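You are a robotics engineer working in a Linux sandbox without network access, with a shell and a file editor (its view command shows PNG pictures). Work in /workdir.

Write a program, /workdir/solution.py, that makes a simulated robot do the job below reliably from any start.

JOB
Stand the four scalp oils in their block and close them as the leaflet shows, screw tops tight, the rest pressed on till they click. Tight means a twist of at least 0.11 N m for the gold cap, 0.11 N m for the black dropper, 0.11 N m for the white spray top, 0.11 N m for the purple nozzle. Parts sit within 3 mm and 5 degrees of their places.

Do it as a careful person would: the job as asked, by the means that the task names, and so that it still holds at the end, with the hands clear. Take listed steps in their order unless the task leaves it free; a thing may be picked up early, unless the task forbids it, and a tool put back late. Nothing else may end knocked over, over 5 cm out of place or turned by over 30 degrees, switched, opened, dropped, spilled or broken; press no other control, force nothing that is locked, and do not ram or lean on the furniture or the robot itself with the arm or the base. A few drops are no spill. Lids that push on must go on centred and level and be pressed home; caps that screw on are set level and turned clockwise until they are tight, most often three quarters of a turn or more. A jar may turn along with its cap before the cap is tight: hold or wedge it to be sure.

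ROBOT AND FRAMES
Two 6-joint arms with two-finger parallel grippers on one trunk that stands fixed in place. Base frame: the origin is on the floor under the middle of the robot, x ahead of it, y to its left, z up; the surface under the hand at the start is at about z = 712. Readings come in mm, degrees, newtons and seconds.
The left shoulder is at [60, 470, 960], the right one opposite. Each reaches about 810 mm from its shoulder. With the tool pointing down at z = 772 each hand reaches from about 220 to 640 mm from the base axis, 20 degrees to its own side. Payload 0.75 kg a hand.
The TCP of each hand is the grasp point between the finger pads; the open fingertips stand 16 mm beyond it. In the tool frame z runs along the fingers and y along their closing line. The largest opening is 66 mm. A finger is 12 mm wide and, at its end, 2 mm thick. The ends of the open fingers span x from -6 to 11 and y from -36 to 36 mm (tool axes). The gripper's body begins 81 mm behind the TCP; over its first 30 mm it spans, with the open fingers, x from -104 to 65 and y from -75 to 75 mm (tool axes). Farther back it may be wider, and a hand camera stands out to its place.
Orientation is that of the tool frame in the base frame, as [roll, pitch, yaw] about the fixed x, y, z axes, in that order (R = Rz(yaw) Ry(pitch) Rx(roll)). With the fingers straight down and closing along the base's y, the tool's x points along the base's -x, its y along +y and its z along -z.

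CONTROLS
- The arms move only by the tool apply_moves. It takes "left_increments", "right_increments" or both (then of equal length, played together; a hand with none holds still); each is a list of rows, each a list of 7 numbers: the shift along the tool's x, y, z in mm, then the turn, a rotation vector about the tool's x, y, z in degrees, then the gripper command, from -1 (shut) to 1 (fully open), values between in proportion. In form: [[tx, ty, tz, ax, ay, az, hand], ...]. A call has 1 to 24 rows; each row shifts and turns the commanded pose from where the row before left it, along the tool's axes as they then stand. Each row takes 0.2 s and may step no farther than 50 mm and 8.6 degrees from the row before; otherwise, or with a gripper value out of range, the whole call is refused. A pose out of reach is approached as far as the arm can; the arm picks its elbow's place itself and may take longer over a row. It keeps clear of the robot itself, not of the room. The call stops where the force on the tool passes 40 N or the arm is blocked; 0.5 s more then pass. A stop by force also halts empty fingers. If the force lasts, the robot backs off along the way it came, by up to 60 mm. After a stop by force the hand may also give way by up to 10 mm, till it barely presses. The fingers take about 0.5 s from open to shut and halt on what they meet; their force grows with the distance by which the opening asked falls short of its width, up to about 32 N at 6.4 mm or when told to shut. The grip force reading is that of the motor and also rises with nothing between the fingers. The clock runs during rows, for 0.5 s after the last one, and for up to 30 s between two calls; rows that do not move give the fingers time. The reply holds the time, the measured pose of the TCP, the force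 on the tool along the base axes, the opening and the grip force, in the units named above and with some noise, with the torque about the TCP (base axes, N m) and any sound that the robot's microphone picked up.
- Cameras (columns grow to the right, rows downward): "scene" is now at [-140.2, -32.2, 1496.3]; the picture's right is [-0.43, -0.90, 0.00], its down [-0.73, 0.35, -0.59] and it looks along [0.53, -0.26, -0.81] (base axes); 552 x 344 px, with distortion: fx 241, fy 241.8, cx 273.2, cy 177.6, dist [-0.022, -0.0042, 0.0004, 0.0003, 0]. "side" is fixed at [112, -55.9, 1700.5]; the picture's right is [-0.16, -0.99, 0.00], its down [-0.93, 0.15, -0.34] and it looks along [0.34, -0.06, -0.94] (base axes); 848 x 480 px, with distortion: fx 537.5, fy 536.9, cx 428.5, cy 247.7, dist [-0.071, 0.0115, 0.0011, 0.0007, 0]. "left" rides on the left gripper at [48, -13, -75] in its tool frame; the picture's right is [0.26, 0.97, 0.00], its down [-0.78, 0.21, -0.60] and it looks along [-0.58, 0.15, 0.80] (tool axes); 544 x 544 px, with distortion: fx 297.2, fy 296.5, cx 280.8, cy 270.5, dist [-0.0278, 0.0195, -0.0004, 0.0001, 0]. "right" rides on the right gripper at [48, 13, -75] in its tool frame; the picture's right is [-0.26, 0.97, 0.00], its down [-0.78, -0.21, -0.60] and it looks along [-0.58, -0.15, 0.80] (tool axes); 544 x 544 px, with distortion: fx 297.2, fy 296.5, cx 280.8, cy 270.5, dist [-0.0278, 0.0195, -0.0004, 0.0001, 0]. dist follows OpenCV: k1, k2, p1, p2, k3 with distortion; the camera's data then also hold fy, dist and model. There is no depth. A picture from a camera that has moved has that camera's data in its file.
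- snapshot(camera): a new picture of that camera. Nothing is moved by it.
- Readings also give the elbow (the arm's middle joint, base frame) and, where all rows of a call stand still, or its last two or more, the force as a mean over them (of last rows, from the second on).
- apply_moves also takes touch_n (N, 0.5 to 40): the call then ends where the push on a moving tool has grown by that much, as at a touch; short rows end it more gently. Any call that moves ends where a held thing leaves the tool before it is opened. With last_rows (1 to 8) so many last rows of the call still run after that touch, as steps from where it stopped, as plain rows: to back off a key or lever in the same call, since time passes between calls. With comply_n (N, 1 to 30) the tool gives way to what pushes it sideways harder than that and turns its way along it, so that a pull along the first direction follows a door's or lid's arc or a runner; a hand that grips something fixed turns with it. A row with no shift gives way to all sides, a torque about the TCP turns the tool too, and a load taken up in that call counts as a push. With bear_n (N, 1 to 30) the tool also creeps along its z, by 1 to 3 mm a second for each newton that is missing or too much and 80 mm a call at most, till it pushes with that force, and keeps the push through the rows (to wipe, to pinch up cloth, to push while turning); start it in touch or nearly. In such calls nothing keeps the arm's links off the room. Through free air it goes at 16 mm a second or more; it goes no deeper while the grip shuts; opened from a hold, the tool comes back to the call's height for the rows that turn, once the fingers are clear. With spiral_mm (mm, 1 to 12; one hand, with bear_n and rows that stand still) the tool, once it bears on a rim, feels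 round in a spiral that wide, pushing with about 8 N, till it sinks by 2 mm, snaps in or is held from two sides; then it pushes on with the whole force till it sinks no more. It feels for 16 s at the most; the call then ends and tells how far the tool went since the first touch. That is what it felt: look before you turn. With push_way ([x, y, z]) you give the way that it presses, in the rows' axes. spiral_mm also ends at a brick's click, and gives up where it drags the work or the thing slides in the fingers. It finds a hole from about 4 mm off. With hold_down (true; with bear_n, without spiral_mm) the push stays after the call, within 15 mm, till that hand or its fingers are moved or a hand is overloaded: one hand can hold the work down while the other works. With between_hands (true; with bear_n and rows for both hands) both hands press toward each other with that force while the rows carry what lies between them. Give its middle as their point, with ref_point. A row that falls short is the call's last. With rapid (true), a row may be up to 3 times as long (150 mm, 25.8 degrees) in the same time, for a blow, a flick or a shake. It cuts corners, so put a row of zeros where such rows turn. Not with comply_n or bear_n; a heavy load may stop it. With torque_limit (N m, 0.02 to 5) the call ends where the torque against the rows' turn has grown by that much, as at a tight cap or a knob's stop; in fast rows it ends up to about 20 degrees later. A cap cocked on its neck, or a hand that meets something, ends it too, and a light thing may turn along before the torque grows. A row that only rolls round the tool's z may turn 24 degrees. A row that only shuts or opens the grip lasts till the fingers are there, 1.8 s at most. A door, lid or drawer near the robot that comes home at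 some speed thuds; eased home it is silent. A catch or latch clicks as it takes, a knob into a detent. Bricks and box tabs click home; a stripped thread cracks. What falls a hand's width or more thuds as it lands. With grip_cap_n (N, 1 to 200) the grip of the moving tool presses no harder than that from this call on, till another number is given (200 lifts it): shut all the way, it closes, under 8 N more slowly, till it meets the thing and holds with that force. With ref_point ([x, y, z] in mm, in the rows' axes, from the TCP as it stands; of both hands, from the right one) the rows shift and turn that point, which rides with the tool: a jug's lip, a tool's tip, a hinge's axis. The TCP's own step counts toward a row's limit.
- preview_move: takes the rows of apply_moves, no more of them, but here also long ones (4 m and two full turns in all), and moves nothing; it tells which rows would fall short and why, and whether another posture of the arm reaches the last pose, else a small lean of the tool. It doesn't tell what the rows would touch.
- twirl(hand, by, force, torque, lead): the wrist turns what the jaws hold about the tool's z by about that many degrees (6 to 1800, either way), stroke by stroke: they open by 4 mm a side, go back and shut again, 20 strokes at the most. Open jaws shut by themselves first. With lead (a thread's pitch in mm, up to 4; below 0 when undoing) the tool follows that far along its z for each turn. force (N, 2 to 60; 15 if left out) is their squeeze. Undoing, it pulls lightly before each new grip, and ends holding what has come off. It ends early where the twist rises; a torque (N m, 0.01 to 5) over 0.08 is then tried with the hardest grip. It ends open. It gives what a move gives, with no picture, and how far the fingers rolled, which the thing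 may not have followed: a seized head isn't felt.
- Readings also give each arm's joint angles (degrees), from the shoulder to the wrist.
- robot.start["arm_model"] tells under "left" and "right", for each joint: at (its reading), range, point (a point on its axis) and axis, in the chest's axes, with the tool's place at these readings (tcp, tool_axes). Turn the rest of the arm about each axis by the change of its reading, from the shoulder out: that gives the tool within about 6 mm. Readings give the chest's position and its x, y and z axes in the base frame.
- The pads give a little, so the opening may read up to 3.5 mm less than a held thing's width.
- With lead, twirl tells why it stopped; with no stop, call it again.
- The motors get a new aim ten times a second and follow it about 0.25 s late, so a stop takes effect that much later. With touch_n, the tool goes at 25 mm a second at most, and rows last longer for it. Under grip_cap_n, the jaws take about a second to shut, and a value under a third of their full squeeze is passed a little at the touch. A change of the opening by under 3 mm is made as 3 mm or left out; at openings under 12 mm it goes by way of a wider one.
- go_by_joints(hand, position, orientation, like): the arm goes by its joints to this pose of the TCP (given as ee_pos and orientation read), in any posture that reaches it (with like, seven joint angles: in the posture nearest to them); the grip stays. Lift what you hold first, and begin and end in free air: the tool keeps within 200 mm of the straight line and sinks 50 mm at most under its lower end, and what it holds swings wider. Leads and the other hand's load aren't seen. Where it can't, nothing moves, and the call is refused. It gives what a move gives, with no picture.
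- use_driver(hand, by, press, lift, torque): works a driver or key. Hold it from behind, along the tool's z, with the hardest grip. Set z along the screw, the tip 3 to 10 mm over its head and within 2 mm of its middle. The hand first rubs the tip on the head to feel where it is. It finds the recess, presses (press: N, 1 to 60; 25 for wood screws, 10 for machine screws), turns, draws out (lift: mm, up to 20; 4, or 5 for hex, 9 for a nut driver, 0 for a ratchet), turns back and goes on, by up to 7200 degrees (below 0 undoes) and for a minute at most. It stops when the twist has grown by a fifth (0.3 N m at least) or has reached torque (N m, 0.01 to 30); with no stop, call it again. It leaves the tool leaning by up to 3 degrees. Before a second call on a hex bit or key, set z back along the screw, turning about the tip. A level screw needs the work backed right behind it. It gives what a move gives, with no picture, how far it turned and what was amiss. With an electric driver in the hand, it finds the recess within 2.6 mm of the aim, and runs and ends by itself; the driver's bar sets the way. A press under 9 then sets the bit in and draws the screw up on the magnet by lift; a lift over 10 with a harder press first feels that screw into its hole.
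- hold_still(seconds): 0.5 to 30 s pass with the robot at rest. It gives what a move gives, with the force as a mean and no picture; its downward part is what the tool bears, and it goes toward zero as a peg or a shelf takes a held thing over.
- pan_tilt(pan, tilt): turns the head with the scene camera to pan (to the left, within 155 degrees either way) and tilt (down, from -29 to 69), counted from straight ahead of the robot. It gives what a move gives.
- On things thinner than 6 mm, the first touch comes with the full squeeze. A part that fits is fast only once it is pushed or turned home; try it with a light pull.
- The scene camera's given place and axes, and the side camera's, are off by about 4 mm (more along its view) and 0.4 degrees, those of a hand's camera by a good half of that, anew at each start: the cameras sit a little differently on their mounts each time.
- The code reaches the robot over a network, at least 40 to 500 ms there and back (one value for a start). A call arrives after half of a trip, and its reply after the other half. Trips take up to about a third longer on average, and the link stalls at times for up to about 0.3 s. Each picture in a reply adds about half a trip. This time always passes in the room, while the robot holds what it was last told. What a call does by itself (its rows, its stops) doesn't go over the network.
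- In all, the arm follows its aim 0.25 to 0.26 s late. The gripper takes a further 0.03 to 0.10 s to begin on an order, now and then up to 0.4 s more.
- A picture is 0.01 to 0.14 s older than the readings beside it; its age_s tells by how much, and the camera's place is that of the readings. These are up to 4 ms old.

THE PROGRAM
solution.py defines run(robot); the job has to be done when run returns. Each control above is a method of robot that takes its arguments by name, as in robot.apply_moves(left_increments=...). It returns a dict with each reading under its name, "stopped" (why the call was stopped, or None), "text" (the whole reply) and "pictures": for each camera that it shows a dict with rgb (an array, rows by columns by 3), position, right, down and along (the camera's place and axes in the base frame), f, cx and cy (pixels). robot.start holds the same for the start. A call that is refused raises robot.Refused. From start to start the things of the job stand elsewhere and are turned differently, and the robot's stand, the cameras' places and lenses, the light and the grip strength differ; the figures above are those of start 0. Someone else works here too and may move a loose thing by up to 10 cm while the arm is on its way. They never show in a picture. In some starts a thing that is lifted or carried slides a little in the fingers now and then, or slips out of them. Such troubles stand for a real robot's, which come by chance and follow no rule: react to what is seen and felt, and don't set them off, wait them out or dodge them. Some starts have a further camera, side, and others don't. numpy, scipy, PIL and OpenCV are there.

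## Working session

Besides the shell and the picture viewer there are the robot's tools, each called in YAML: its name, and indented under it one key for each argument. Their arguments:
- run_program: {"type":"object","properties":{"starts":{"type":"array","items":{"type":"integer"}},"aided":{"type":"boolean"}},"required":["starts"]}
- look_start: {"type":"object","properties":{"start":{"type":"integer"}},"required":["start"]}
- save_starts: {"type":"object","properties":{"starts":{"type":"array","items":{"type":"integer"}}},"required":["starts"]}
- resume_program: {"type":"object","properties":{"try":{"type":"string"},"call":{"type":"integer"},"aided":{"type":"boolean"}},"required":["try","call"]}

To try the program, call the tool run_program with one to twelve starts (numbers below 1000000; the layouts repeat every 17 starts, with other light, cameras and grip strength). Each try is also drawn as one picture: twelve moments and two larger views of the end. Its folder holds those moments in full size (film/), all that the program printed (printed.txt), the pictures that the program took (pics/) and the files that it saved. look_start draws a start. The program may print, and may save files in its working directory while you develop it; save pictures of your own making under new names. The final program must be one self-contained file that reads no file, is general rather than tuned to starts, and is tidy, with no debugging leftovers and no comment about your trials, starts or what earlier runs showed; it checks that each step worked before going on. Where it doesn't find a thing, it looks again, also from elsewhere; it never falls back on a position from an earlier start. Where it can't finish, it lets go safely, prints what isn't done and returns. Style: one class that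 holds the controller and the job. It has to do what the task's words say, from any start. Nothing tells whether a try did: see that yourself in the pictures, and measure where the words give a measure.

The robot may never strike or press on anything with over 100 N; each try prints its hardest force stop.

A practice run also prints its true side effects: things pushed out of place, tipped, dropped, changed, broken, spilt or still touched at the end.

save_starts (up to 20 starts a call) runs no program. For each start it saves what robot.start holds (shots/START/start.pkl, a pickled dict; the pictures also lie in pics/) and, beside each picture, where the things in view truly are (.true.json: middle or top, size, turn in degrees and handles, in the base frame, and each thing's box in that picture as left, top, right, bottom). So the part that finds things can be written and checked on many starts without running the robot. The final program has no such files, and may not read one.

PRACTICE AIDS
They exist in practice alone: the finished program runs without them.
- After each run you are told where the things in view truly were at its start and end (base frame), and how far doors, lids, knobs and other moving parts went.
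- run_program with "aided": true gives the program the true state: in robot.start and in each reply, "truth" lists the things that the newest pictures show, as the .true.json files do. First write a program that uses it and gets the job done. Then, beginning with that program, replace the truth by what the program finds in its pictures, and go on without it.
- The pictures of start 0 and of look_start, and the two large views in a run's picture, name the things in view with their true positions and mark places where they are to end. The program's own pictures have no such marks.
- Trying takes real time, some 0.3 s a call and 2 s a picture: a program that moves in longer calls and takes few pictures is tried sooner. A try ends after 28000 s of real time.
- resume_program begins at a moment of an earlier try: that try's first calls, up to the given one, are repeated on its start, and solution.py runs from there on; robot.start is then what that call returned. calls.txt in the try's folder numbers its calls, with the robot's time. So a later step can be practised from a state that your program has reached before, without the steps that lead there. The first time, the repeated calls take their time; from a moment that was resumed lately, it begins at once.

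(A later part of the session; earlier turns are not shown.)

```bash
cd /workdir && cat src/d_parts.py src/e_finding.py
```

```text
# ---------------------------------------------------------------- the parts

PAD_X, PAD_HALF, TIP = 3.5, 4.9, 16.0
PADS = shift(PAD_X, 0, 10)
TIGHT = 0.11  # N m


def piece(*rings, corner=None, longer=0.0, along=0.0, dark=False):
    """A convex solid from rings of (height, half width): round, or square with that corner radius.

    A square one may be longer along x, by that much at each end, and shifted along x.
    A dark one stands out against the rest of its part."""
    angles = np.arange(48) * 7.5 * DEG + 1e-3
    circle = vector(np.cos(angles), np.sin(angles), 0)
    points = np.concatenate([(circle * half if corner is None else np.sign(circle) * (half - corner) + circle * corner)
                             + np.sign(circle) * [longer, 0, 0] + [along, 0, z] for z, half in rings])
    return Record(points=points, middle=(points.min(0) + points.max(0)) / 2, size=np.ptp(points, axis=0),
                  radius=np.ptp(points[:, 1]) / 2 if corner is None else corner, dark=dark)


def hold(width, above, pasts, square=False, headings=(0,), cost=0.0, ends=False, spins=False):
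    """A way to grip a part, by its sides or its ends: the fingertips stay `above` its base and reach `past` its axis."""
    return Record(width=width, above=above, pasts=pasts, square=square, headings=headings, cost=cost, ends=ends, spins=spins)


def by_ends(length, past):
    return hold(length, length / 2, (past,), cost=2.0, ends=True)


def seat(on, rest, home, gates, forces=(), aside=0.0):
    """Where a part belongs: its height over what takes it when set on and when home.

    Gates are the heights above its rest at which it may catch on an edge; forces are those to try for a click."""
    return Record(on=on, rest=rest, home=home, gates=gates, forces=forces, aside=aside, rise=gates[0] + 18,
                  screws=on is not None and not forces)


def make_part(name, colours, pieces, holds=(), lying=None, place=None, **traits):
    """A part with its origin on its axis; lying gives the origin's height and the axis' tilt on the table."""
    points = np.concatenate([p.points for p in pieces])
    shown = [p for p in pieces if p.size[1] > 6.5]
    skin = np.concatenate([p.middle + (p.points[3::6] - p.middle) * np.maximum(1 - 3 / p.size, 0) for p in shown
                           if not p.dark])
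    usual = dict(rests=('standing', 'lying'), period=1, squeeze=8.0, racks=False, plain=False, clear=False,
                 contrast=0.85, marks=None, weight=0.0, tries=10)
    return Record(name=name, colours=colours, pieces=pieces, shown=shown, holds=holds, lying=lying, seat=place,
                  points=points[::6], skin=skin, core=shown[0].middle[None], low=points[:, 2].min(),
                  high=points[:, 2].max(), stride=max(np.ptp(points, axis=0).max() / 12, 3), pose=None, state=None,
                  last=None, done=False, **{**usual, **traits})


def label_edges(half, across, low, high):
    """The rims of the labels on a bottle's four faces; their outward side is the label's."""
    lines = []
    for face in np.array([(1, 0, 0), (0, 1, 0), (-1, 0, 0), (0, -1, 0)]):
        middle, side = face * half, np.cross(UP, face)
        for s, z in ((-1, high), (1, low)):
            lines += [(middle + side * (1 - across) + UP * z, middle + side * (across - 1) + UP * z, UP * s, False, 12),
                      (middle + side * s * across + UP * (low + 1), middle + side * s * across + UP * (high - 1), -side * s,
                       False, 12)]
    edges = edge_model(lines)
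    edges.faces = np.trunc(edges.points * [1, 1, 0] / (half - 0.1))
    return edges


def make_bottle(colour, width, height, neck, label):
    shoulder, half, edge = height - 14, width / 2, 3.4
    rounding = [(edge * (1 - np.cos(a)), half - 0.4 - edge * (1 - np.sin(a))) for a in np.array([0, 30, 60, 90]) * DEG]
    body = piece(*rounding, *[(shoulder - 0.2 - z, r) for z, r in rounding], corner=edge)
    top = piece((shoulder, neck / 2 - 0.15), (height - 0.5, neck / 2 - 0.15), (height, neck / 2 - 0.65))
    holds = [hold(width, shoulder - 24, (9,), square=True),
             hold(neck, shoulder + 2.5, (6,), square=True, headings=range(0, 90, 15), cost=2.5, spins=True)]
    return make_part(colour + ' bottle', {colour: 1}, [top, body], holds, (half, 90),
                     seat(None, -26, -26, (26,), aside=POCKETS[colour][0]), period=90, contrast=0.65,
                     marks=label_edges(half + 0.12, half - 3.9, *label), weight=1.35e-5 * width ** 2 * shoulder)


def make_parts():
    """The parts in the leaflet's order."""
    return {
        'brown': make_bottle('brown', 27, 80, 18, (32.4, 55.3)),
        'blue': make_bottle('blue', 34, 80, 18, (32.4, 55.3)),
        'green': make_bottle('green', 38, 96, 20, (34.4, 69.4)),
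        'pink': make_bottle('pink', 42, 100, 22, (34.8, 72.7)),
        'plug': make_part('roller ball plug', {'white': 1, 'cover': 1},
                          [piece((0, 8.15), (8.6, 8.15), (10, 6.2)), piece((-8, 4.3), (-6, 6), (0, 6)),
                           piece((10.4, 4.5), (12.2, 3.8), (13.6, 2.3), (14.1, 0.8), dark=True)],
                          [hold(16, 2, (5,))], (8, 90),
                          seat('brown', 81.4, 80, (6.6,), (20, 27, 32, 37, 42)), racks=True, contrast=0.7, tries=5),
        'gold': make_part('gold cap', {'gold': 1, 'brown': 0.5}, [piece((0, 12.8), (30.2, 12.8), (31.8, 11.4))],
                          [hold(25, 9, (9, 5)), hold(25, 20, (5,), cost=2.0), by_ends(32, 3)], (12.4, 90),
                          seat('plug', -9, -13, (18, 9)), plain=True),
        'dropper': make_part('black dropper', {'black': 1},
                             [piece((0, 13.05), (14.4, 13.05), (16.1, 11.8)), piece((-54, 2), (0, 3)),
                              piece((16, 6.3), (36, 6.9), (43, 3))],
                             [hold(26, 2.5, (7, 4.5)), hold(13.4, 22, (6,), cost=2.5)], (13, 88.5),
                             seat('blue', 71, 67, (63, 9)), rests=('lying',), racks=True, contrast=0.6),
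        'spray': make_part('white spray top', {'white': 1, 'cover': 1},
                           [piece((0, 14.15), (14.5, 14.15), (16.1, 12.7)), piece((-68, 1.5), (0, 1.5)),
                            piece((16, 9), (21, 9)), piece((21, 6.8), (34.7, 6.8), (36, 5.6))],
                           [hold(27.5, 2.5, (7, 4.5)), hold(13.6, 22, (6,), cost=2.5)], (14, 88.5),
                           seat('green', 87.5, 83.5, (76.5, 8.5)), rests=('lying',), racks=True, contrast=0.7),
        'cover': make_part('clear spray cover', {'cover': 1}, [piece((0, 11.8), (23.5, 11.8), (25, 11))],
                           [hold(24, 6, (8, 5)), hold(24, 14, (5,), cost=2.0), by_ends(25, 3)], (12, 90),
                           seat('spray', 17.3, 16, (18.7,), (10, 14, 18, 23)), squeeze=4.0, contrast=0.7,
                           plain=True, clear=True),
        'nozzle': make_part('purple nozzle', {'nozzle': 1},
                            [piece((0, 15), (14.5, 15), (15.7, 14.2)), piece((15.7, 9.3), (32.3, 6.6)),
                             piece((32.3, 3.4), (45, 3.4), (48, 1.4))],
                            [hold(30, 2.5, (7, 4.5))], (19.4, 110), seat('pink', 91, 87, (9,))),
        'tip': make_part('red tip cap', {'tip': 1}, [piece((0, 6.65), (19.2, 6.65), (20.8, 5.2))],
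                         [hold(13.6, 6, (4.5, 3)), by_ends(21, 1)], (6.8, 90),
                         seat('nozzle', 33.3, 32, (14.7,), (8, 12, 16, 21, 27)), plain=True),
    }


STAND_HOLES = shift([-55, 0, 55], 0, 80)


def make_stand():
    posts = [piece((6, 22), (74, 22), corner=0.3, longer=-18, along=x) for x in (-81, 81)]
    plates = [piece((74, 22), (80, 22), corner=0.3, longer=63), piece((0, 40), (6, 40), corner=0.3, longer=45)]
    return make_part('dropper stand', {'wood': 1, 'brown': 0.5}, plates + posts, rests=('standing',), period=180,
                     contrast=0.7)


def solids(part, pose):
    return [box(pose @ shift(p.middle), p.size, p.radius) for p in part.pieces]


def standing_pose(part, x, y, yaw):
    return shift(x, y, TABLE - part.low) @ turn('z', yaw)


def lying_pose(part, x, y, yaw):
    """The part on its side with its middle over (x, y) and its top toward yaw."""
    height, tilt = part.lying
    return (shift(x, y, TABLE + height) @ turn('z', yaw) @ shift(-(part.low + part.high) / 2, 0, 0)
            @ turn('y', tilt * DEG))


def middle_of(part, pose=None):
    return ((part.pose if pose is None else pose) @ [0, 0, (max(part.low, -8) + part.high) / 2, 1])[..., :3]


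def grasps_of(part):
    """The kinds of grasp; each holds the tool's poses in the part's frame that the part's symmetry makes alike."""
    grasps = []
    for way in part.holds:
        copies = np.arange(0, 360, 90 if way.square else 15)
        leans = np.array([-90, 90] if way.ends else range(-135, 136, 5)) * DEG
        for lean, past, heading in itertools.product(leans, way.pasts, way.headings):
            height = way.above + (0 if way.ends else past * max(np.cos(lean), 0) + PAD_HALF * abs(np.sin(lean)))
            poses = (tool_pose([0, 0, height], (heading + copies) * DEG, lean, way.ends * np.pi / 2)
                     @ shift(-PAD_X, 0, past - TIP))
            eye = poses[0] @ CAMERA_MOUNT['left'][:, 3]
            head_on = ramp(35 * DEG - angle_between(eye[:3], UP), 9 * DEG if -20 < part.low < 0 else 25 * DEG)
            grasps.append(Record(poses=poses, hold=way, lean=lean, cost=way.cost + (max(way.pasts) - past) / 3 + head_on,
                                 past=past))
    return grasps


def ramp(value, scale):
    return (np.maximum(value, 0) / scale) ** 2


def strain(q):
    """What a posture costs: near its limits, stretched out or with a straight wrist the arm is less exact."""
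    room = joint_room(q)
    cost = ramp(10 * DEG - room, 7 * DEG) + ramp(60 * DEG - q[..., 2], 16 * DEG) + ramp(35 * DEG - q[..., 4], 16 * DEG)
    return np.where(room > 0, cost, np.inf)


def crowding(poses, gap, obstacles):
    """What it costs to have the gripper this near to things; only the fingertips may come very near."""
    points = gripper_points(gap)
    tips = clearance(apply(poses, points[points[:, 2] > -10]), obstacles, 3.0)
    body = clearance(apply(poses, points[points[:, 2] <= -10]), obstacles, 16.0)
    return np.where((tips > 0.8) & (body > 4), ramp(3 - tips, 2.5) + ramp(16 - body, 8), np.inf)


def in_fingers(pose, grasp):
    """A part's pose in the tool frame once the closing pads have centred it and squared it up."""
    wanted = inverse(grasp)
    slip = step_of(pose @ grasp) * [1, 0, 1, 0, 1, 0]
    return pose_of(slip) @ wanted


# ---------------------------------------------------------------- finding parts in pictures

# Log colours beside the table's (brightness, red over green, green over blue): how common, mean, Cholesky factor.
COLOURS = {
    'table': (30, (0.00, 0.00, 0.01), (0.22, -0.02, 0.02, -0.03, 0.03, 0.04)),
    'white': (8, (0.07, -0.06, -0.13), (0.28, -0.01, 0.02, -0.02, 0.03, 0.04)),
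    'black': (4, (-1.25, -0.06, -0.19), (0.34, -0.05, 0.06, -0.05, 0.04, 0.08)),
    'wood': (3, (-0.58, 0.15, -0.07), (0.26, -0.06, 0.06, -0.11, 0.08, 0.08)),
    'brown': (1.5, (-0.77, 0.33, 0.44), (0.30, -0.04, 0.06, -0.08, 0.14, 0.13)),
    'blue': (1, (-0.75, -0.22, -0.73), (0.30, 0.00, 0.13, 0.05, 0.12, 0.10)),
    'green': (1, (-0.79, -0.51, 0.31), (0.30, 0.02, 0.16, -0.07, -0.05, 0.08)),
    'pink': (1, (-0.37, 0.43, -0.31), (0.28, -0.06, 0.08, -0.02, -0.05, 0.07)),
    'gold': (1.5, (-0.45, 0.16, 0.69), (0.40, -0.09, 0.05, -0.21, 0.08, 0.17)),
    'cover': (1, (0.10, -0.18, -0.12), (0.25, -0.03, 0.03, -0.04, 0.02, 0.04)),
    'tip': (1, (-0.52, 0.81, -0.11), (0.32, -0.10, 0.12, -0.06, 0.02, 0.09)),
    'nozzle': (1, (-0.49, 0.17, -0.76), (0.40, -0.04, 0.06, 0.02, -0.04, 0.10)),
}


def colour_shares(picture, table):
    """For each colour, how likely each pixel is to show it."""
    logs = np.log(cv2.GaussianBlur(picture.rgb, (0, 0), 0.6) + np.float32(10)) - np.log(table + 10).astype(np.float32)
    tones = logs.reshape(-1, 3) @ np.float32([[1 / 3, 1, 0], [1 / 3, -1, 1], [1 / 3, 0, -1]])
    odds = {}
    for name, (weight, mean, factor) in COLOURS.items():
        root = np.zeros((3, 3), np.float32)
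        root[np.tril_indices(3)] = factor
        off = (tones - np.float32(mean)) @ inverse(root).T
        odds[name] = weight / np.prod(np.diag(root)) / (1 + np.einsum('ij,ij->i', off, off) / 7) ** 5
    total = sum(odds.values()) / 255
    return {name: (odd / total).astype(np.uint8).reshape(picture.clear.shape) for name, odd in odds.items()}


def likeness(picture, part):
    """How much each pixel looks like the part, from 0 to 1."""
    return sum(picture.shares[name] * np.float32(weight / 255) for name, weight in part.colours.items())


def hidden(points, eye, obstacles):
    """Which points the obstacles hide from the eye."""
    obstacles = [thing for thing in obstacles if thing.field is None]
    if not obstacles:
        return np.zeros(len(points), bool)
    into, half = np.array([o.into for o in obstacles]), np.array([o.half - 0.5 for o in obstacles])[:, None]
    start = apply(into, points + unit(eye - points) * 2)
    way = apply(into, eye[None]) - start + 1e-9
    ends = np.array([(-half - start) / way, (half - start) / way])
    return (np.maximum(ends.min(0).max(-1), 0) < np.minimum(ends.max(0).min(-1), 1)).any(0)


def outline(picture, part, pose, obstacles):
    """Points on the part's silhouette, in its own frame, with their pixels and normals and which are in sight."""
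    mask, rows = np.zeros(picture.clear.shape, np.uint8), []
    for solid in part.shown:
        pixels = project(picture, apply(pose, solid.points))
        fill_hull(mask, pixels, 255)
        ring = cv2.convexHull(pixels.astype(np.float32), returnPoints=False)[:, 0]
        ring = np.r_[ring, ring[0]]
        sides = np.diff(pixels[ring], axis=0)
        run = np.cumsum(np.r_[0, norm(sides) + 1e-6])
        marks = np.interp(np.arange(0.5, run[-1], max(2.0, run[-1] / 110)), run, np.arange(len(run)))
        k, share = marks.astype(int), (marks % 1)[:, None]
        rows.append(np.c_[solid.points[ring[k]] * (1 - share) + solid.points[ring[k + 1]] * share,
                          unit(vector(sides[k, 1], -sides[k, 0])), np.full(len(k), solid.dark)])
    points, normals, dark = np.split(np.concatenate(rows), [3, 5], axis=1)
    pixels = project(picture, apply(pose, points))
    kept = (sample(mask, pixels + normals * 2.2) < 60) != dark[:, 0]
    points, pixels, normals = points[kept], pixels[kept], (normals * (1 - 2 * dark))[kept]
    if part.marks is not None:
        marks, camera = part.marks, inverse(pose) @ picture.camera
        front = (unit(camera[:3, 3] - marks.points) * marks.faces).sum(1) > 0.12
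        more = edge_normals(picture, camera, marks.points[front], marks.tangents[front], marks.outward[front])
        points, pixels, normals = np.r_[points, marks.points[front]], np.r_[pixels, more[0]], np.r_[normals, more[1]]
    clear = np.pad(np.ones(np.subtract(mask.shape, 6), np.float32), 3) if part.state == 'held' else picture.clear
    seen = (sample(clear, pixels) > 0.99) & ~hidden(apply(pose, points), picture.camera[:3, 3], obstacles)
    return Record(points=points[seen], pixels=pixels[seen], normals=normals[seen], share=seen.mean() if len(seen) else 0)


def match_outline(picture, like, edges, reach, doubt=0.0):
    """Moves the silhouette's points to where the part's colour ends in a sharp edge; weights tell how clearly.

    With doubt in the colours, a sharp edge of any colour counts for that much."""
    inside, offsets = cross_lines(like, edges.pixels, edges.normals, reach + 3)
    values, _ = cross_lines(picture.lab, edges.pixels, edges.normals, reach + 3)
    sums = np.cumsum(inside, 1)
    step = (sums[:, 5:-7] - sums[:, :-12] - sums[:, 11:-1] + sums[:, 6:-6]) / 5
    step = np.maximum(np.maximum(step, doubt * (0.3 + step)), 0)
    slope, offsets = norm((values[:, 7:-5] - values[:, 5:-7]) * [1, 1.5, 1.5]), offsets[6:-6]
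    rough, _ = strongest(step * np.sqrt(slope), offsets)
    nearby = np.abs(offsets - rough[:, None]) < 1.3
    k = np.clip((slope * nearby).argmax(1), 1, len(offsets) - 2)
    before, peak, after = (slope[np.arange(len(k)), k + d] for d in (-1, 0, 1))
    offset = offsets[k] + 0.5 * np.clip(0.5 * (before - after) / np.minimum(before - 2 * peak + after, -1e-6), -1, 1)
    edges.pixels = edges.pixels + edges.normals * offset[:, None]
    edges.weights = np.clip(np.maximum((step * nearby).max(1) * 3 - 0.3, doubt), 0, 1) * np.clip(peak / 3, 0, 1)


def fit_part(pictures, part, pose, spread, obstacles, frame=None, reaches=(9, 5, 3, 2), doubt=0.0, start=None, slack=0.4):
    """Fits the part's silhouette to the pictures. The pose may give by spread along and about the frame's axes.

    Gives the pose, how well the visible silhouette fits (about 1 at best), and how many whole ones were visible.
    Views of a held part are all from one side, so together they count for less."""
    frame, held = shift(middle_of(part, pose)) if frame is None else frame, part.state == 'held'
    if part.period == 1 and abs(frame[:3, 2] @ pose[:3, 2]) > 0.9:
        spread = [*spread[:5], 0.2 * DEG]  # a round part's turn about its axis can't be seen
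    x = np.zeros(6) if start is None else step_of(inverse(frame) @ start @ inverse(pose) @ frame)
    local, likes = inverse(frame) @ pose, [likeness(picture, part) for picture in pictures]
    for reach in reaches:
        views = [(p, like, outline(p, part, frame @ pose_of(x) @ local, obstacles)) for p, like in zip(pictures, likes)]
        views = [view for view in views if len(view[2].points) > 5]
        if not views:
            return Record(pose=pose, support=0.0, sight=0.0)
        for view in views:
            match_outline(*view, reach, doubt)
        weights = np.concatenate([edges.weights for _, _, edges in views])

        def residuals(x):
            back = inverse(frame @ pose_of(x) @ local)
            return np.concatenate([misses(picture, back @ picture.camera, edges) for picture, _, edges in views])

        trust = weights * min(15 * len(views) ** (0.5 if held else 1) / (weights.sum() + 1), 0.3)
        x = solve(residuals, x, [1, 1, 1, DEG, DEG, DEG], np.multiply(spread, (reach / 2) ** 1.5), reach / 5, 4, trust, slack)
    support = np.mean(weights * (np.abs(residuals(x)) < 1.2)) / part.contrast
    return Record(pose=frame @ pose_of(x) @ local, support=support, sight=sum(edges.share for _, _, edges in views))


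def colour_support(pictures, likes, points, obstacles=()):
    """For each point, how much it looks like the part in the pictures that show it."""
    flat, total, count = points.reshape(-1, 3), 0, 0
    for picture, like in zip(pictures, likes):
        column, row = np.clip(project(picture, flat), 0, np.subtract(like.shape[::-1], 1)).round().astype(int).T
        seen = picture.clear[row, column] * ~hidden(flat, picture.camera[:3, 3], obstacles)
        total, count = total + like[row, column] * seen, count + seen
    return ((total + 0.1) / (count + 0.5)).reshape(points.shape[:-1])


def best_views(pictures, point, obstacles, count):
    """The pictures that show the point best, from as unlike directions as can be."""
    ring = point + vector(*grid((-14, 14), (-14, 14)), 0)
    eyes = np.array([picture.camera[:3, 3] for picture in pictures]) - point
    worth = np.array([np.mean(sample(p.clear, project(p, ring)) * ~hidden(ring, p.camera[:3, 3], obstacles)) ** 2
                      for p in pictures]) / norm(eyes)
    chosen = []
    while len(chosen) < count and worth.max() > 2e-4:
        chosen.append(worth.argmax())
        worth *= np.clip(angle_between(eyes, eyes[chosen[-1]]) / (30 * DEG), 0.3, 1)
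        worth[chosen[-1]] = 0
    return [pictures[k] for k in chosen]


# How far a part may be from where it is thought to be.
SPREAD = {'standing': (12, 12, 0.5, 0.2 * DEG, 0.2 * DEG, 15 * DEG),
          'lying': (12, 12, 0.5, 0.2 * DEG, 0.2 * DEG, 15 * DEG),
          'racked': (2, 2, 0.5, 0.3 * DEG, 0.3 * DEG, 1 * DEG),
          'set': (0.6, 0.6, 0.3, 0.3 * DEG, 0.3 * DEG, 1.5 * DEG),
          'held': (0.7, 0.2, 0.7, 0.4 * DEG, 0.8 * DEG, 0.4 * DEG),
          'slid': (1.5, 0.2, 1.5, 0.4 * DEG, 5 * DEG, 0.4 * DEG)}


def fit_held(views, load, pose, spread, start):
    """Fits a held part, in the tool frame; a bottle held by its neck may have turned about its axis."""
    spread, frame = np.array(SPREAD[spread]), PADS
    if load.hold.spins:
        neck = apply(pose, UP[None] * (load.part.high - 6))[0]
        spread[5], frame = 4 * DEG, shift(neck) @ turn('y', np.arctan2(pose[0, 2], pose[2, 2]))
    return fit_part(views, load.part, pose, spread, [], frame, (7, 4, 2), 0.5, start, slack=0)


def without(picture, things):
    """The picture with the things in front of the camera masked out."""
    mask = np.ones(picture.clear.shape, np.uint8)
    for thing in things:
        if thing.field is None:
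            corners = apply(inverse(thing.into), vector(*grid(*[(-1, 1)] * 3)) * (thing.half + 1))
            if apply(inverse(picture.camera), corners)[:, 2].min() > 20 and corners[:, 2].max() > TABLE + 2:
                fill_hull(mask, project(picture, corners), 0)
    return Record(**{**vars(picture), 'clear': picture.clear * mask})


def resting_poses(part, state, x=0.0, y=0.0):
    yaws = np.arange(0, part.period if state == 'standing' else 360, 10) * DEG
    return (standing_pose if state == 'standing' else lying_pose)(part, x, y, yaws)


def end_for_end(part, pose):
    """The lying part turned round on the table, about its bulkiest piece."""
    middle = apply(pose, max(part.pieces, key=lambda solid: solid.size.prod()).middle[None])[0]
    return shift(middle) @ turn('z', np.pi) @ shift(-middle) @ pose


def nearness(part, points):
    """A weight from 0.4 to 1 for places on the table: a lost part is likeliest near where it was last."""
    return 1.0 if part.last is None else 0.4 + 0.6 * np.exp(-ramp(norm((points - part.last)[..., :2]) - 100, 120))


def search(pictures, part, spots, obstacles):
    """Looks for the part resting on the table, at a grid of spots; gives all fits.

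    Patches of its colour that are much wider than the part count for little."""
    likes, fits = [likeness(picture, part) for picture in pictures], []
    open_views = [without(picture, obstacles) for picture in pictures]
    disc = cv2.getStructuringElement(cv2.MORPH_ELLIPSE, (2 * int(part.stride) + 3,) * 2)
    for state in part.rests:
        core = apply(resting_poses(part, state), part.core).mean((0, 1)) * UP
        support = cv2.GaussianBlur(colour_support(open_views, likes, spots + core), (0, 0), 0.8)
        support = (support - 0.6 * cv2.morphologyEx(support, cv2.MORPH_OPEN, disc)) * nearness(part, spots)
        for _ in range(6):
            if support.max() < 0.18:
                break
            spot = spots.reshape(-1, 3)[support.argmax()]
            support[norm(spots - spot) < max(30, 4 * part.stride)] = 0
            views = best_views(pictures, spot + core, obstacles, 5)
            if not views:
                continue
            near = [likeness(picture, part) for picture in views]
            for step in np.maximum(part.stride * np.array([1.3, 0.6, 0.2]), 1.5):
                moves = spot + vector(*grid(*[np.arange(-3, 4) * step] * 2), 0)
                poses = shift(moves)[:, None] @ resting_poses(part, state)
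                fill = colour_support(views, near, apply(poses, part.skin)).mean(-1)
                best = np.unravel_index(fill.argmax(), fill.shape)
                spot = moves[best[0]]
            found = [fit_part(views, part, poses[best], SPREAD[state], obstacles)]
            if state == 'lying' and not part.plain:
                found.append(fit_part(views, part, end_for_end(part, found[0].pose), SPREAD[state], obstacles))
            fits += [Record(**vars(fit), state=state) for fit in found]
    return fits


def upright_evidence(picture, part, pose, obstacles):
    """From -1 to 1: how surely the picture shows that a plain cap's mouth is at the end that the pose says.

    The mouth is a dark hole in a lighter rim; that of a clear cap lets more of the table's tint through."""
    radius, eye = part.pieces[0].radius, picture.camera[:3, 3]
    facing = unit(eye - middle_of(part, pose)) @ pose[:3, 2]
    rings = np.r_[CIRCLE * radius * (0.6 if part.clear else 0.25), CIRCLE * (radius - 1.4)]
    points = apply(pose, rings + UP * (part.high if facing > 0 else part.low))
    pixels, distance = project(picture, points), norm(eye - points[0])
    if sample(picture.clear, pixels).min() < 0.5 or hidden(points, eye, obstacles).any():
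        return 0.0
    if part.clear:
        tint = np.log(sample(cv2.GaussianBlur(np.float32(picture.rgb), (0, 0), 1), pixels) + 10) @ [-1, 1, 0]
        hollow = 9 * np.sort(tint[12:] - tint[:12])[-3]
    else:
        nudges = vector(*grid(*[np.arange(-1.5, 1.6, 0.5)] * 2)) * picture.focus / distance
        red = sample(np.float32(picture.rgb[..., 0]), pixels + nudges[:, None]) + 10
        hollow = np.log(np.percentile(red[:, 12:], 20, axis=1) / red[:, :12].mean(1)).max()
    return np.sign(facing) * np.clip((0.25 - hollow) / 0.15, -1, 1) * np.clip(abs(facing) * 4 - 1.2, 0, 1)


def fit_pocket(pictures, block, pocket, obstacles):
    """The block's pose as the pictures show it, most exact at the given pocket."""
    frame, x = block @ shift(0, pocket, 0), np.zeros(6)
    start = inverse(frame) @ block
    for reach in (8, 4, 2):
        pose, views = frame @ pose_of(x) @ start, []
        for picture in pictures:
            edges = find_edges(picture, inverse(pose) @ picture.camera, BLOCK_EDGES, reach)
            seen = ~hidden(apply(pose, edges.points + 2 * UP), picture.camera[:3, 3], obstacles)
            views.append((picture, Record(points=edges.points[seen], pixels=edges.pixels[seen], normals=edges.normals[seen])))
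        if sum(len(edges.points) for _, edges in views) < 25:
            return block
        trust = 0.1 / (1 + ramp(np.abs(np.concatenate([e.points[:, 1] for _, e in views]) - pocket), 40) ** 2)
        x = solve(lambda x: np.concatenate([misses(p, inverse(frame @ pose_of(x) @ start) @ p.camera, e) for p, e in views]),
                  x, [1, 1, 1, DEG, DEG, DEG], [1, 1, 0.5, 0.1 * DEG, 0.1 * DEG, 0.3 * DEG], reach / 4, 3, trust)
    return frame @ pose_of(x) @ start


def surface_points(pictures):
    """Points on whatever has a pattern or an edge, by stereo from pictures taken a few centimetres apart."""
    first, levels = pictures[0], np.linspace(1 / 1000, 1 / 110, 90)
    greys = [p.lab[..., 0] - cv2.GaussianBlur(p.lab[..., 0], (0, 0), 4) + 1e3 * (1 - p.clear) * (p is not first)
             for p in pictures]
    corners = np.float32([(0, 0), (500, 0), (0, 500), (500, 500)])

    def place(pixels, near):
        return apply(first.camera, vector(*((pixels - first.centre) / first.focus).T, 1) / near)

    def mismatch(picture, grey, near):
        warp = cv2.getPerspectiveTransform(corners, np.float32(project(picture, place(corners, near))))
        moved = cv2.warpPerspective(grey, warp, grey.shape[::-1], flags=cv2.INTER_LINEAR | cv2.WARP_INVERSE_MAP,
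                                    borderValue=1e3)
        return cv2.blur(np.minimum(np.abs(moved - greys[0]), 99), (9, 9))[::4, ::4]

    costs = np.array([sum(mismatch(p, grey, near) for p, grey in zip(pictures[1:], greys[1:])) for near in levels])
    best = np.clip(costs.argmin(0), 1, len(costs) - 2)
    before, least, after, farther = (np.take_along_axis(costs, np.maximum(best + d, 0)[None], 0)[0] for d in (-1, 0, 1, -8))
    rival = np.where(np.abs(np.arange(len(costs))[:, None, None] - best) > 3, costs, np.inf).min(0)
    sure = (rival > 2 * least + 0.5) & (farther < 40) & (cv2.erode(first.clear, np.ones((9, 9)))[::4, ::4] > 0)
    best = best + np.clip(0.5 * (before - after) / (np.maximum(before, after) - least + 1e-6), -0.5, 0.5)
    return place(np.argwhere(sure)[:, ::-1] * 4, np.interp(best[sure], np.arange(len(costs)), levels)[:, None])
```

```bash
cd /workdir && cat src/m_robot.py; cat dev/watch.py; cat tmp/aided.py; cat dev/brief.sh; cat tmp/pl.py
```

```text
# ---------------------------------------------------------------- the robot and its job

class Failed(Exception):
    """A step did not work."""


class GivenUp(Exception):
    """The job cannot be finished."""


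class OilSet:
    """Drives the two arms and assembles the set."""

    def __init__(self, robot):
        self.robot = robot
        self.reply = robot.start
        self.arms = {hand: Record(error=np.zeros(18), aim=None, way=np.zeros(6), goal=read_joints(self.reply, hand),
                                  gap=OPEN, views=[], fingers=[], table=None, load=None)
                     for hand in HANDS}
        self.block = None
        self.parts = make_parts()
        self.stand = make_stand()
        self.clutter = np.zeros((0, 3))
        self.bare = None
        self.clicked = False
        self.surveys = 0
        self.mishaps = []
        self.fixtures = {'robot': box(shift(-130, 0, 735), (604, 1500, 200))}
        for hand in HANDS:
            self.fixtures[hand] = box(shift(SHOULDER[hand] - 60 * UP), (190, 190, 220), 95)
        self.active = None

    # ------------------------------------------------------------ moving

    def joints(self, hand):
        return read_joints(self.reply, hand)

    def tool(self, hand):
        """Where the tool really is."""
        return tool_at(hand, self.joints(hand), self.arms[hand].error)

    def solve_joints(self, hand, poses):
        return joints_for(hand, poses, self.arms[hand].error)

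    @staticmethod
    def lag(q, way, push=(0, 0, 0)):
        """How far the aim must lead the joints: for gravity, the tool's push (N) and friction."""
        load = gravity_torques(q) - jacobian(q)[:3].T @ push / 1000
        return JOINT_FRICTION * way + JOINT_GIVE * (GEAR_LOSS * np.abs(load) * way - load)

    def play(self, hand, goals, gap=None, rest=1, push=0.0, **options):
        """Takes the joints through the goals, one row each, pushing down; gives why it was stopped, if it was."""
        arm = self.arms[hand]
        arm.gap = arm.gap if gap is None else float(np.clip(gap, 0, OPEN))
        if arm.aim is None and len(goals):
            self.take_aim(hand)
        steps, push = [], UP * ((arm.load.part.weight if arm.load else 0) - push)
        for goal in goals:
            arm.way = np.clip(arm.way + (goal - arm.goal) / (0.03 * DEG), -1, 1)
            arm.goal = goal
            aim = tool_at(hand, goal + self.lag(goal, arm.way, push))
            step = step_of(inverse(arm.aim) @ aim)
            count = int(max(norm(step[:3]) / 49, norm(step[3:]) / (8.5 * DEG))) + 1
            for pose in between(arm.aim, aim, count):
                steps.append(step_of(inverse(arm.aim) @ pose))
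                arm.aim = pose
        rows = [[*map(float, step / [1, 1, 1, DEG, DEG, DEG]), arm.gap / OPEN * 2 - 1]
                for step in steps + [np.zeros(6)] * rest]
        for first in range(0, len(rows), 24):
            self.reply = self.robot.apply_moves(**{hand + '_increments': rows[first:first + 24]}, **options)
            self.clicked |= any(word in line for line in self.reply['text'].splitlines() if line.startswith('heard')
                                for word in ('snap', 'click'))
            stopped = self.reply['stopped']
            if stopped:
                arm.aim, arm.goal = None, self.joints(hand)
            if arm.load and (self.reply[hand + '_finger_gap'] < arm.load.least_gap or 'left the tool' in (stopped or '')):
                self.lose(hand)
            if stopped:
                return stopped
        return None

    def move(self, hand, goals, **options):
        stopped = self.play(hand, goals, **options)
        if stopped:
            raise self.mishap(hand, f'the {hand} arm was {stopped}')

    def mishap(self, hand, text):
        """A failure that later plans avoid by putting the tool elsewhere."""
        self.mishaps.append(self.tool(hand))
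        self.arms[hand].aim = None
        return Failed(text)

    def lose(self, hand):
        arm = self.arms[hand]
        part, part.pose, part.state, arm.load = arm.load.part, None, None, None
        part.last = np.r_[self.tool(hand)[:2, 3], TABLE]
        raise Failed(f'the {part.name} left the fingers')

    def take_aim(self, hand):
        """Sets the commanded pose anew; it is unknown at the start and after the robot has acted by itself."""
        arm = self.arms[hand]
        arm.goal, arm.way = self.joints(hand), np.zeros(6)
        arm.aim = tool_at(hand, arm.goal + self.lag(arm.goal, arm.way))
        self.reply = self.robot.go_by_joints(
            hand=hand, position=arm.aim[:3, 3].tolist(), like=list(self.reply[hand + '_joint angles']),
            orientation=Rotation.from_matrix(arm.aim[:3, :3]).as_euler('xyz', degrees=True).tolist())

    def shortfall(self, hand):
        """The step from the tool's goal to where it is."""
        return step_of(inverse(tool_at(hand, self.arms[hand].goal)) @ tool_at(hand, self.joints(hand)))

    def trim(self, hand, share):
        """Puts a share of the tool's distance from its goal down to a wrong notion of the commanded pose."""
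        arm, step = self.arms[hand], self.shortfall(hand)
        if norm(step[:3]) > 12:
            raise self.mishap(hand, f'something holds up the {hand} arm')
        arm.aim = arm.aim @ pose_of(step * share)

    def joint_path(self, hand, start, end, pace=42.0):
        """Joint goals from start (left out) to end, each within a row's step of the one before."""
        shares = np.linspace(0, 1, 41)
        poses = tool_at(hand, start + (end - start) * shares[:, None])
        turns = Rotation.from_matrix((inverse(poses[:-1]) @ poses[1:])[:, :3, :3]).magnitude()
        cost = np.cumsum(np.r_[0, np.maximum(norm(np.diff(poses[:, :3, 3], axis=0)) / pace, turns / (8 * DEG)) + 1e-6])
        marks = np.linspace(0, cost[-1], int(cost[-1]) + 2)[1:]
        return start + (end - start) * np.interp(marks, cost, shares)[:, None]

    def line_path(self, hand, end, pace=15.0):
        """Joint goals that take the tool straight to the pose."""
        arm = self.arms[hand]
        start = tool_at(hand, arm.goal, arm.error)
        step = step_of(inverse(start) @ end)
        count = int(max(norm(step[:3]) / pace, norm(step[3:]) / (min(pace, 16) * DEG / 2))) + 1
        return self.solve_joints(hand, between(start, end, count))

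    # ------------------------------------------------------------ looking

    def snapshot(self, hand):
        raw = self.robot.snapshot(camera=hand)['pictures'][hand]
        return make_picture(raw, self.reply, hand, self.arms[hand].error)

    def fit_fingers(self, picture):
        """Matches the fingertips in the picture, which tells how the camera sits on the gripper."""
        arm, model = self.arms[picture.hand], finger_edges(picture.gap)
        seat = arm.error[12:]
        for reach in (22, 12, 6, 3):
            edges = find_edges(picture, pose_of(seat) @ CAMERA_MOUNT[picture.hand], model, reach, np.ones_like(picture.clear))
            seat = solve(lambda x: misses(picture, pose_of(x) @ CAMERA_MOUNT[picture.hand], edges), seat,
                         ERROR_SPREAD[12:], ERROR_SPREAD[12:], reach / 4)
        arm.fingers.append((picture, edges))
        arm.error[12:] = seat

    def calibrate(self):
        """Fits both arms' errors and the block's place to all matched edges."""
        def unpack(x):
            return {'left': x[:18], 'right': x[18:36]}, shift(x[36], x[37], self.block[2, 3]) @ turn('z', x[38])

        def residuals(x):
            errors, block = unpack(x)
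            parts = []
            for hand, arm in self.arms.items():
                parts += [misses(p, inverse(block) @ true_camera(p, errors[hand]), e) for p, e in arm.views]
                parts += [misses(p, pose_of(errors[hand][12:]) @ CAMERA_MOUNT[hand], e) for p, e in arm.fingers]
            return np.concatenate(parts)

        x = np.r_[self.arms['left'].error, self.arms['right'].error,
                  self.block[:2, 3], np.arctan2(self.block[1, 0], self.block[0, 0])]
        spread = np.r_[ERROR_SPREAD, ERROR_SPREAD, np.inf, np.inf, np.inf]
        for softness, rounds in ((20, 2), (3, 1), (0.5, 3)):
            x = solve(residuals, x, np.minimum(spread, np.r_[[9] * 38, DEG]), spread / 4, softness, rounds)
        errors, self.block = unpack(x)
        for hand, arm in self.arms.items():
            arm.error = errors[hand].copy()
        return np.median(np.abs(residuals(x)))

    def learn_from_block(self, picture):
        """Adds a view of the block to the calibration."""
        if self.block is None:
            score, guess = match_block(picture, (480, 50), 320, np.arange(0, 360, 3) * DEG)
        else:
            yaw = np.arctan2(self.block[1, 0], self.block[0, 0])
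            score, guess = match_block(picture, self.block[:3, 3], 90, yaw + np.arange(-16, 17, 2) * DEG)
        edges = fit_block(picture, guess) if score > 0.35 else None
        if edges is None:
            return False
        if self.block is None:
            self.block = shift(guess[:3, 3]) @ turn('z', np.arctan2(guess[1, 0], guess[0, 0]))
        self.arms[picture.hand].views.append((picture, edges))
        self.calibrate()
        return True

    def block_views(self, hand, picture, count):
        """Postures as unlike as can be that show the block from a safe height."""
        centre = self.block[:3, 3]
        poses = view_poses(hand, centre, (210, 260, 320), (-15, 0, 15, 30, 45, 60), range(-180, 180, 20), range(-80, 81, 20))
        q = self.solve_joints(hand, poses)
        good = joint_room(q) > 12 * DEG
        poses, q = poses[good], q[good]
        body = apply(poses, gripper_points(OPEN)[::3])
        pixels = project(picture, apply(self.block, BLOCK_EDGES.points[::6]), poses @ CAMERA_MOUNT[hand])
        steep = unit((poses @ CAMERA_MOUNT[hand])[:, :3, 3] - centre)[:, 2]
        q = q[(body[..., 2].min(1) > TABLE + 165) & (body[..., 0].max(1) < centre[0] + 110) & (steep > 0.62)
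              & (sample(picture.clear, pixels).mean(1) > 0.85)]
        chosen = [picture.joints]
        for _ in range(count if len(q) else 0):
            chosen.append(q[norm((q[:, None] - chosen) * [2, 1.5, 1.5, 1, 1, 0.6]).min(1).argmax()])
        route = [chosen.pop(0)]
        while chosen:
            route.append(chosen.pop(int(norm(np.array(chosen) - route[-1]).argmin())))
        return route[1:]

    def find_block(self, hand):
        for x, y in ((470, 50), (470, 200), (470, -100), (350, 50)):
            poses = view_poses(hand, np.array([x, y, TABLE + BLOCK_SIZE[2]]), (380,), (10, 20, 30), (0,))
            q = self.solve_joints(hand, poses)
            self.travel(hand, q[(joint_room(q) > 10 * DEG).argmax()], gap=OPEN)
            picture = self.snapshot(hand)
            self.fit_fingers(picture)
            if self.learn_from_block(picture):
                return picture
        raise Failed('the block was not found')

    def learn_arm(self, hand):
        """Finds the arm's errors from views of the block, and the table's colour in its camera."""
        arm = self.arms[hand]
        for q in self.block_views(hand, self.find_block(hand), 8):
            self.travel(hand, q, rest=2)
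            self.learn_from_block(self.snapshot(hand))
        if len(arm.views) < 5:
            raise Failed('the block was seen too seldom')
        spots = apply(self.block, vector(*grid(np.arange(-220, 150, 10), np.arange(-370, 371, 10)), -BLOCK_SIZE[2]))
        arm.table = np.median(np.concatenate([sample(p.rgb, project(p, spots))[sample(p.clear, project(p, spots)) > 0.99]
                                              for p, _ in arm.views]), 0)
"""logging subclass for practice runs"""
from probe import *
import copy,traceback,functools
KEY={v:k for k,v in NAMES.items()}; KEY['stand']='dropper stand'
class Tap:
    def __init__(s,robot,owner): s.r=robot; s.o=owner; s.start=robot.start; s.Refused=robot.Refused; s.n=0
    def __getattr__(s,name):
        def call(**kw):
            s.n+=1; r=getattr(s.r,name)(**kw)
            for t in r.get('truth') or []: s.o.tr[t['name']]=t
            if name=='snapshot': s.o.seen={t['name']:t for t in r.get('truth') or []}
            h=[l for l in r['text'].split('\n') if l.startswith('heard')]
            if h or r.get('stopped'): s.o.say('  !',name,h or '',(r.get('stopped') or '')[:90])
            return r
        return call
class Watch(OilSet):
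    def __init__(s,robot):
        s.tr={}; s.seen={}; s.out=open('log.txt','w'); s.shots=[]; s.stage=''; super().__init__(Tap(robot,s))
    peak=0
    def say(s,*a):
        import resource; m=resource.getrusage(resource.RUSAGE_SELF).ru_maxrss/1024
        print('%d/%.0f'%(s.robot.n,s.reply['time_s']),*a,*(['RSS %.0f'%m] if m>s.peak+20 else []),file=s.out,flush=True)
        if m>s.peak+20: s.peak=m
    def key(s,p): return 'stand' if p is s.stand else [k for k,q in s.parts.items() if q is p][0]
    def W(s): return s.block@inverse(shift(*s.tr['marble bottle block']['centre'][:2],746))
    def off(s,p,pose):
        t=s.seen.get(KEY[s.key(p)])
        if not t: return ''
        d=(inverse(s.W())@pose@[0,0,(p.low+p.high)/2,1])[:3]-t['centre']
        a=''
        if t['tilt']>30 and p is not s.stand: a='dyaw %.0f'%(wrap(np.arctan2(pose[1,2],pose[0,2])-(t['yaw']-90)*DEG)/DEG)
        return 'err %s tilt %.0f/%.0f %s'%(d.round(1),np.arccos(pose[2,2].clip(-1,1))/DEG,t['tilt'],a)
    def snapshot(s,hand):
        raw=s.robot.snapshot(camera=hand)['pictures'][hand]; a=s.arms[hand]
        s.shots.append(dict(n=s.robot.n,stage=s.stage,hand=hand,raw={**raw,'rgb':cv2.imencode('.png',raw['rgb'])[1]},reply={k:v for k,v in s.reply.items() if k.startswith((hand,'time'))},error=a.error.copy(),table=a.table,block=s.block,seen=s.seen,
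            parts={s.key(p):(p.pose,p.state) for p in (s.stand,*s.parts.values())},load=a.load and (s.key(a.load.part),a.load.pose,a.load.taken)))
        p=make_picture(raw,s.reply,hand,a.error); p.n=s.robot.n; return p
    def state(s,name):
        d={k:v for k,v in s.__dict__.items() if k not in('robot','reply','out','shots','peak')}
        d['arms']={h:Record(**{**a.__dict__,'views':[],'fingers':[]}) for h,a in s.arms.items()}; d['fixtures']={k:v for k,v in s.fixtures.items() if k!='clutter'}
        pickle.dump(d,open(f'state_{s.robot.n}.pkl','wb')); s.say('== state',name)
    def restore(s,path):
        s.__dict__.update(pickle.load(open(path,'rb'))); new={**make_parts(),'stand':make_stand()}
        for p in (s.stand,*s.parts.values()): p.__dict__.update({a:b for a,b in new[s.key(p)].__dict__.items() if a not in('pose','state','done')})
        s.robot.n=int(path.split('_')[-1][:-4])
        if len(s.clutter): s.fixtures['clutter']=cloud(s.clutter)
        s.restored=True
    restored=False
    def prepare(s):
        if not s.restored: super().prepare()
    def survey(s): s.stage='survey'; s.state('survey'); r=super().survey(); s.say('clutter',len(s.clutter),'bare',len(s.bare)); return r
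    def sightings(s,p,pics,*g):
        F=super().sightings(p,pics,*g); s.say('  sight',s.key(p),len(pics),' | '.join('%s %s %.2f %.1f'%(f.state[:3],middle_of(p,f.pose)[:2].round(),f.support,f.sight) for f in F[:3])); return F
    def locate(s,p,pics):
        s.stage='locate '+s.key(p); r=super().locate(p,pics); s.say('located',s.key(p),p.state,r and s.off(p,p.pose)); return r
    def plan(s,p,*a):
        t=time.time(); m=super().plan(p,*a); s.say('plan',s.key(p),m.hand,'lean',round(m.lean/DEG),'w',m.hold.width,m.state,m.place[:3,3].round(),'cost %.1f %.1fs'%(m.cost,time.time()-t)); return m
    def pick(s,p,m): s.stage='pick '+s.key(p); super().pick(p,m); s.say('picked gap',s.reply[m.hand+'_finger_gap'],s.reply[m.hand+'_grip_force'])
    def refit(s,p,pics):
        f=fit_part(pics[-1:],p,p.pose,SPREAD[p.state],s.obstacles(p),reaches=(7,3,2),doubt=.5); s.say('  refit s%.2f v%.2f'%(f.support,f.sight),(middle_of(p,f.pose)-middle_of(p)).round(1),s.off(p,f.pose)); super().refit(p,pics)
    def look_at_load(s,h):
        pic=super().look_at_load(h); l=s.arms[h].load; f=fit_part(l.views[-1:],l.part,l.pose,SPREAD['held'],[],PADS,(2,),.5); pads=PADS; l.first=getattr(l,'first',l.taken)
        s.say('  load s%.2f'%f.support,(step_of(inverse(pads)@l.pose@inverse(l.first)@pads)/[1,1,1,DEG,DEG,DEG]).round(1)[[0,2,4]],'spin %.1f'%(step_of(inverse(l.first)@l.pose)[5]/DEG) if l.hold.spins else '',s.off(l.part,pic.tool@l.pose)); return pic
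    def measure_seat(s,p,pics):
        T=super().measure_seat(p,pics)
        if not p.done: s.say('  seat',s.key(p),(T-s.goal_of(p))[:3,3].round(1))
        return T
    def insert(s,h): s.stage='set '+s.key(s.arms[h].load.part); super().insert(h); s.say('inserted',s.stage[4:])
    def turn_slowly(s,h,g): r=super().turn_slowly(h,g); s.say('  tighten',r.tolist(),s.reply[h+'_grip_force']); return r
    def trim(s,h,k):
        d=(tool_at(h,s.joints(h))-tool_at(h,s.arms[h].goal))[:3,3]
        if norm(d)>3.5: s.say('    off',h,k,d.round(1),(s.arms[h].goal/DEG).round())
        super().trim(h,k)
    def sink(s,h,place,hs):
        s.trace=[]; s.place=place; r=super().sink(h,place,hs); s.say('    sink',r,' '.join('%.1f:%s'%(z,d.round(1)) for z,d in zip(hs,s.trace))); s.trace=None; return r
    def feel_in(s,h,place,z):
        a=(s.tool(h)@s.arms[h].load.pose-place)[:3,3]; r=super().feel_in(h,place,z); s.say('    feel',r is not None,'%.1f'%z,a.round(1),(s.tool(h)@s.arms[h].load.pose-place)[:3,3].round(1)); return r
    trace=None
    def slide(s,h,*a,**k):
        super().slide(h,*a,**k)
        if s.trace is not None and s.arms[h].load: s.trace.append((s.tool(h)@s.arms[h].load.pose-s.place)[:3,3])
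    def loosen(s,l): s.say('  loosen'); super().loosen(l)
    def push_home(s,p): s.stage='push '+s.key(p); s.say('push_home'); super().push_home(p)
    def put_down(s,h,*a): s.stage='put'; super().put_down(h,*a)
    def press(s,h,F):
        z=s.tool(h)[:3,3]; super().press(h,F)
        if F: s.say('press',s.clicked,(s.tool(h)[:3,3]-z).round(1),s.reply[h+'_ft_force'])
    def plan_strokes(s,p):
        s.stage='screw '+s.key(p); m=super().plan_strokes(p); s.say('strokes',m.hand,'lean',round(m.lean/DEG),'span',round(np.ptp(m.angles)/DEG),'score %.1f'%m.score); return m
    def play(s,h,goals,**kw):
        T=s.tool(h); r=super().play(h,goals,**kw)
        if kw.get('push',0)>3: s.say('    push',kw['push'],(s.tool(h)-T)[:3,3].round(1),s.reply[h+'_ft_force'])
        if 'torque_limit' in kw: s.say('  stroke %.0f'%(step_of(s.tool(h)@inverse(T))[5]/DEG),'gap',s.reply[h+'_finger_gap'],s.reply[h+'_torque'])
        return r
    def seated_height(s,p,pics):
        T,z=super().seated_height(p,pics); s.say('seated',s.key(p),'%.1f'%z,s.off(p,T)); return T,z
    def inspect(s,p): s.stage='inspect '+s.key(p); super().inspect(p)
    def fetch_early(s,p):
        if p is s.parts['brown']: s.state('fetch')
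        if not p.done: super().fetch_early(p)
    def mount(s,p):
        if not p.done: s.state(s.key(p)); super().mount(p)
    def make_safe(s): s.say('MAKE SAFE',traceback.format_exc(-1).strip().split('\n')[-1]); s.stage='safe'; super().make_safe()
    def persist(s,step,*a,**k):
        def wrapped(*a):
            try: return step(*a)
            except Exception as e: s.say('FAILED',repr(e)[:200],[f.name for f in traceback.extract_tb(e.__traceback__)][1:]); raise
        return super().persist(wrapped,*a,**k)
    def go(s):
        t=time.time(); c=time.process_time()
        try: s.work()
        finally: pickle.dump(s.shots,open('shots.pkl','wb')); print('calls',s.robot.n,'pics',len(s.shots),'sim',s.reply['time_s'],'real %.0f cpu %.0f'%(time.time()-t,time.process_time()-c))
class Dropper(Watch):
    """practice only: lets chosen parts fall on the way, to try the recovery"""
    def __init__(s,robot,keys,count):
        super().__init__(robot); s.rng=np.random.default_rng(int(abs(robot.start['left_ee_pos'][0]*977+robot.start['right_ee_pos'][1]*131+robot.start['head pan, tilt'][0]*7919 if 'head pan, tilt' in robot.start else time.time()*1000))%2**31)
        s.todrop=list(s.rng.choice(keys,count,replace=False)); s.say('to drop',s.todrop)
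    def bring(s,h,place,rise):
        arm=s.arms[h]; load=arm.load; k=s.key(load.part)
        if k in s.todrop and s.stage!='safe':
            s.todrop.remove(k); g=s.route(h,s.solve_joints(h,shift(0,0,rise)@place@inverse(load.pose)))
            P=tool_at(h,g,arm.error); B=apply(inverse(s.block),P[:,:3,3]); ok=[i for i in range(1,min(len(g)-3,15)) if abs(B[i+2,0])>70 or abs(B[i+2,1])>170]
            if ok:
                i=s.rng.choice(ok); arm.load=None; s.move(h,g[:i],rest=0); s.move(h,g[i:i+2],gap=load.hold.width+10,rest=2); arm.load=load; s.say('DROP',k,s.tool(h)[:3,3].round()); s.lose(h)
        super().bring(h,place,rise)
import sys; sys.path.insert(0,'/workdir/dev')
from watch import *
def run(robot): Watch(robot).go()
#!/bin/bash
for r in "$@"; do echo "#### $r"; grep -a "DROP\|plan \|FAILED\|loosen\|push_home\|thud\|crack\|strokes\|located .* False\|left the tool\|force on" runs/$r/log.txt | sed 's/^[0-9]*\/[0-9]* *loosen/L/; s/cost //; s/ [0-9.]*s$//; s/plan //; s/lean //' | cut -c1-110 | tr '\n' ';' | sed 's/;L/ L/g; s/;/\n/g'; done
import sys; sys.path.insert(0,'/workdir/dev')
from shots import *
def restored(run,n):
    os.chdir('/workdir/tmp'); s=Watch(Record(start=off.st,Refused=Exception)); s.restore(f'/workdir/runs/{run}/state_{n}.pkl'); return s
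import os
if __name__=='__main__':
    s=restored('036_start85',325); p=s.parts['blue']
    def best(obs):
        G=grasps_of(p); c,_=s.grasp_costs(p,G,[p.pose],45,obs); h,k=np.unravel_index(c[0].argmin(),c[0].shape); return round(c.min(),1),HANDS[h],G[k].hold.above,round(G[k].lean/DEG)
    obs=s.obstacles(p); print(best(obs),best([o for o in obs if o.field is None]))
    H=p.holds
    for above in (30,20,12,6):
        p.holds=[hold(34,above,(9,),square=True)]; print(above,best(obs),best([o for o in obs if o.field is None]))
```

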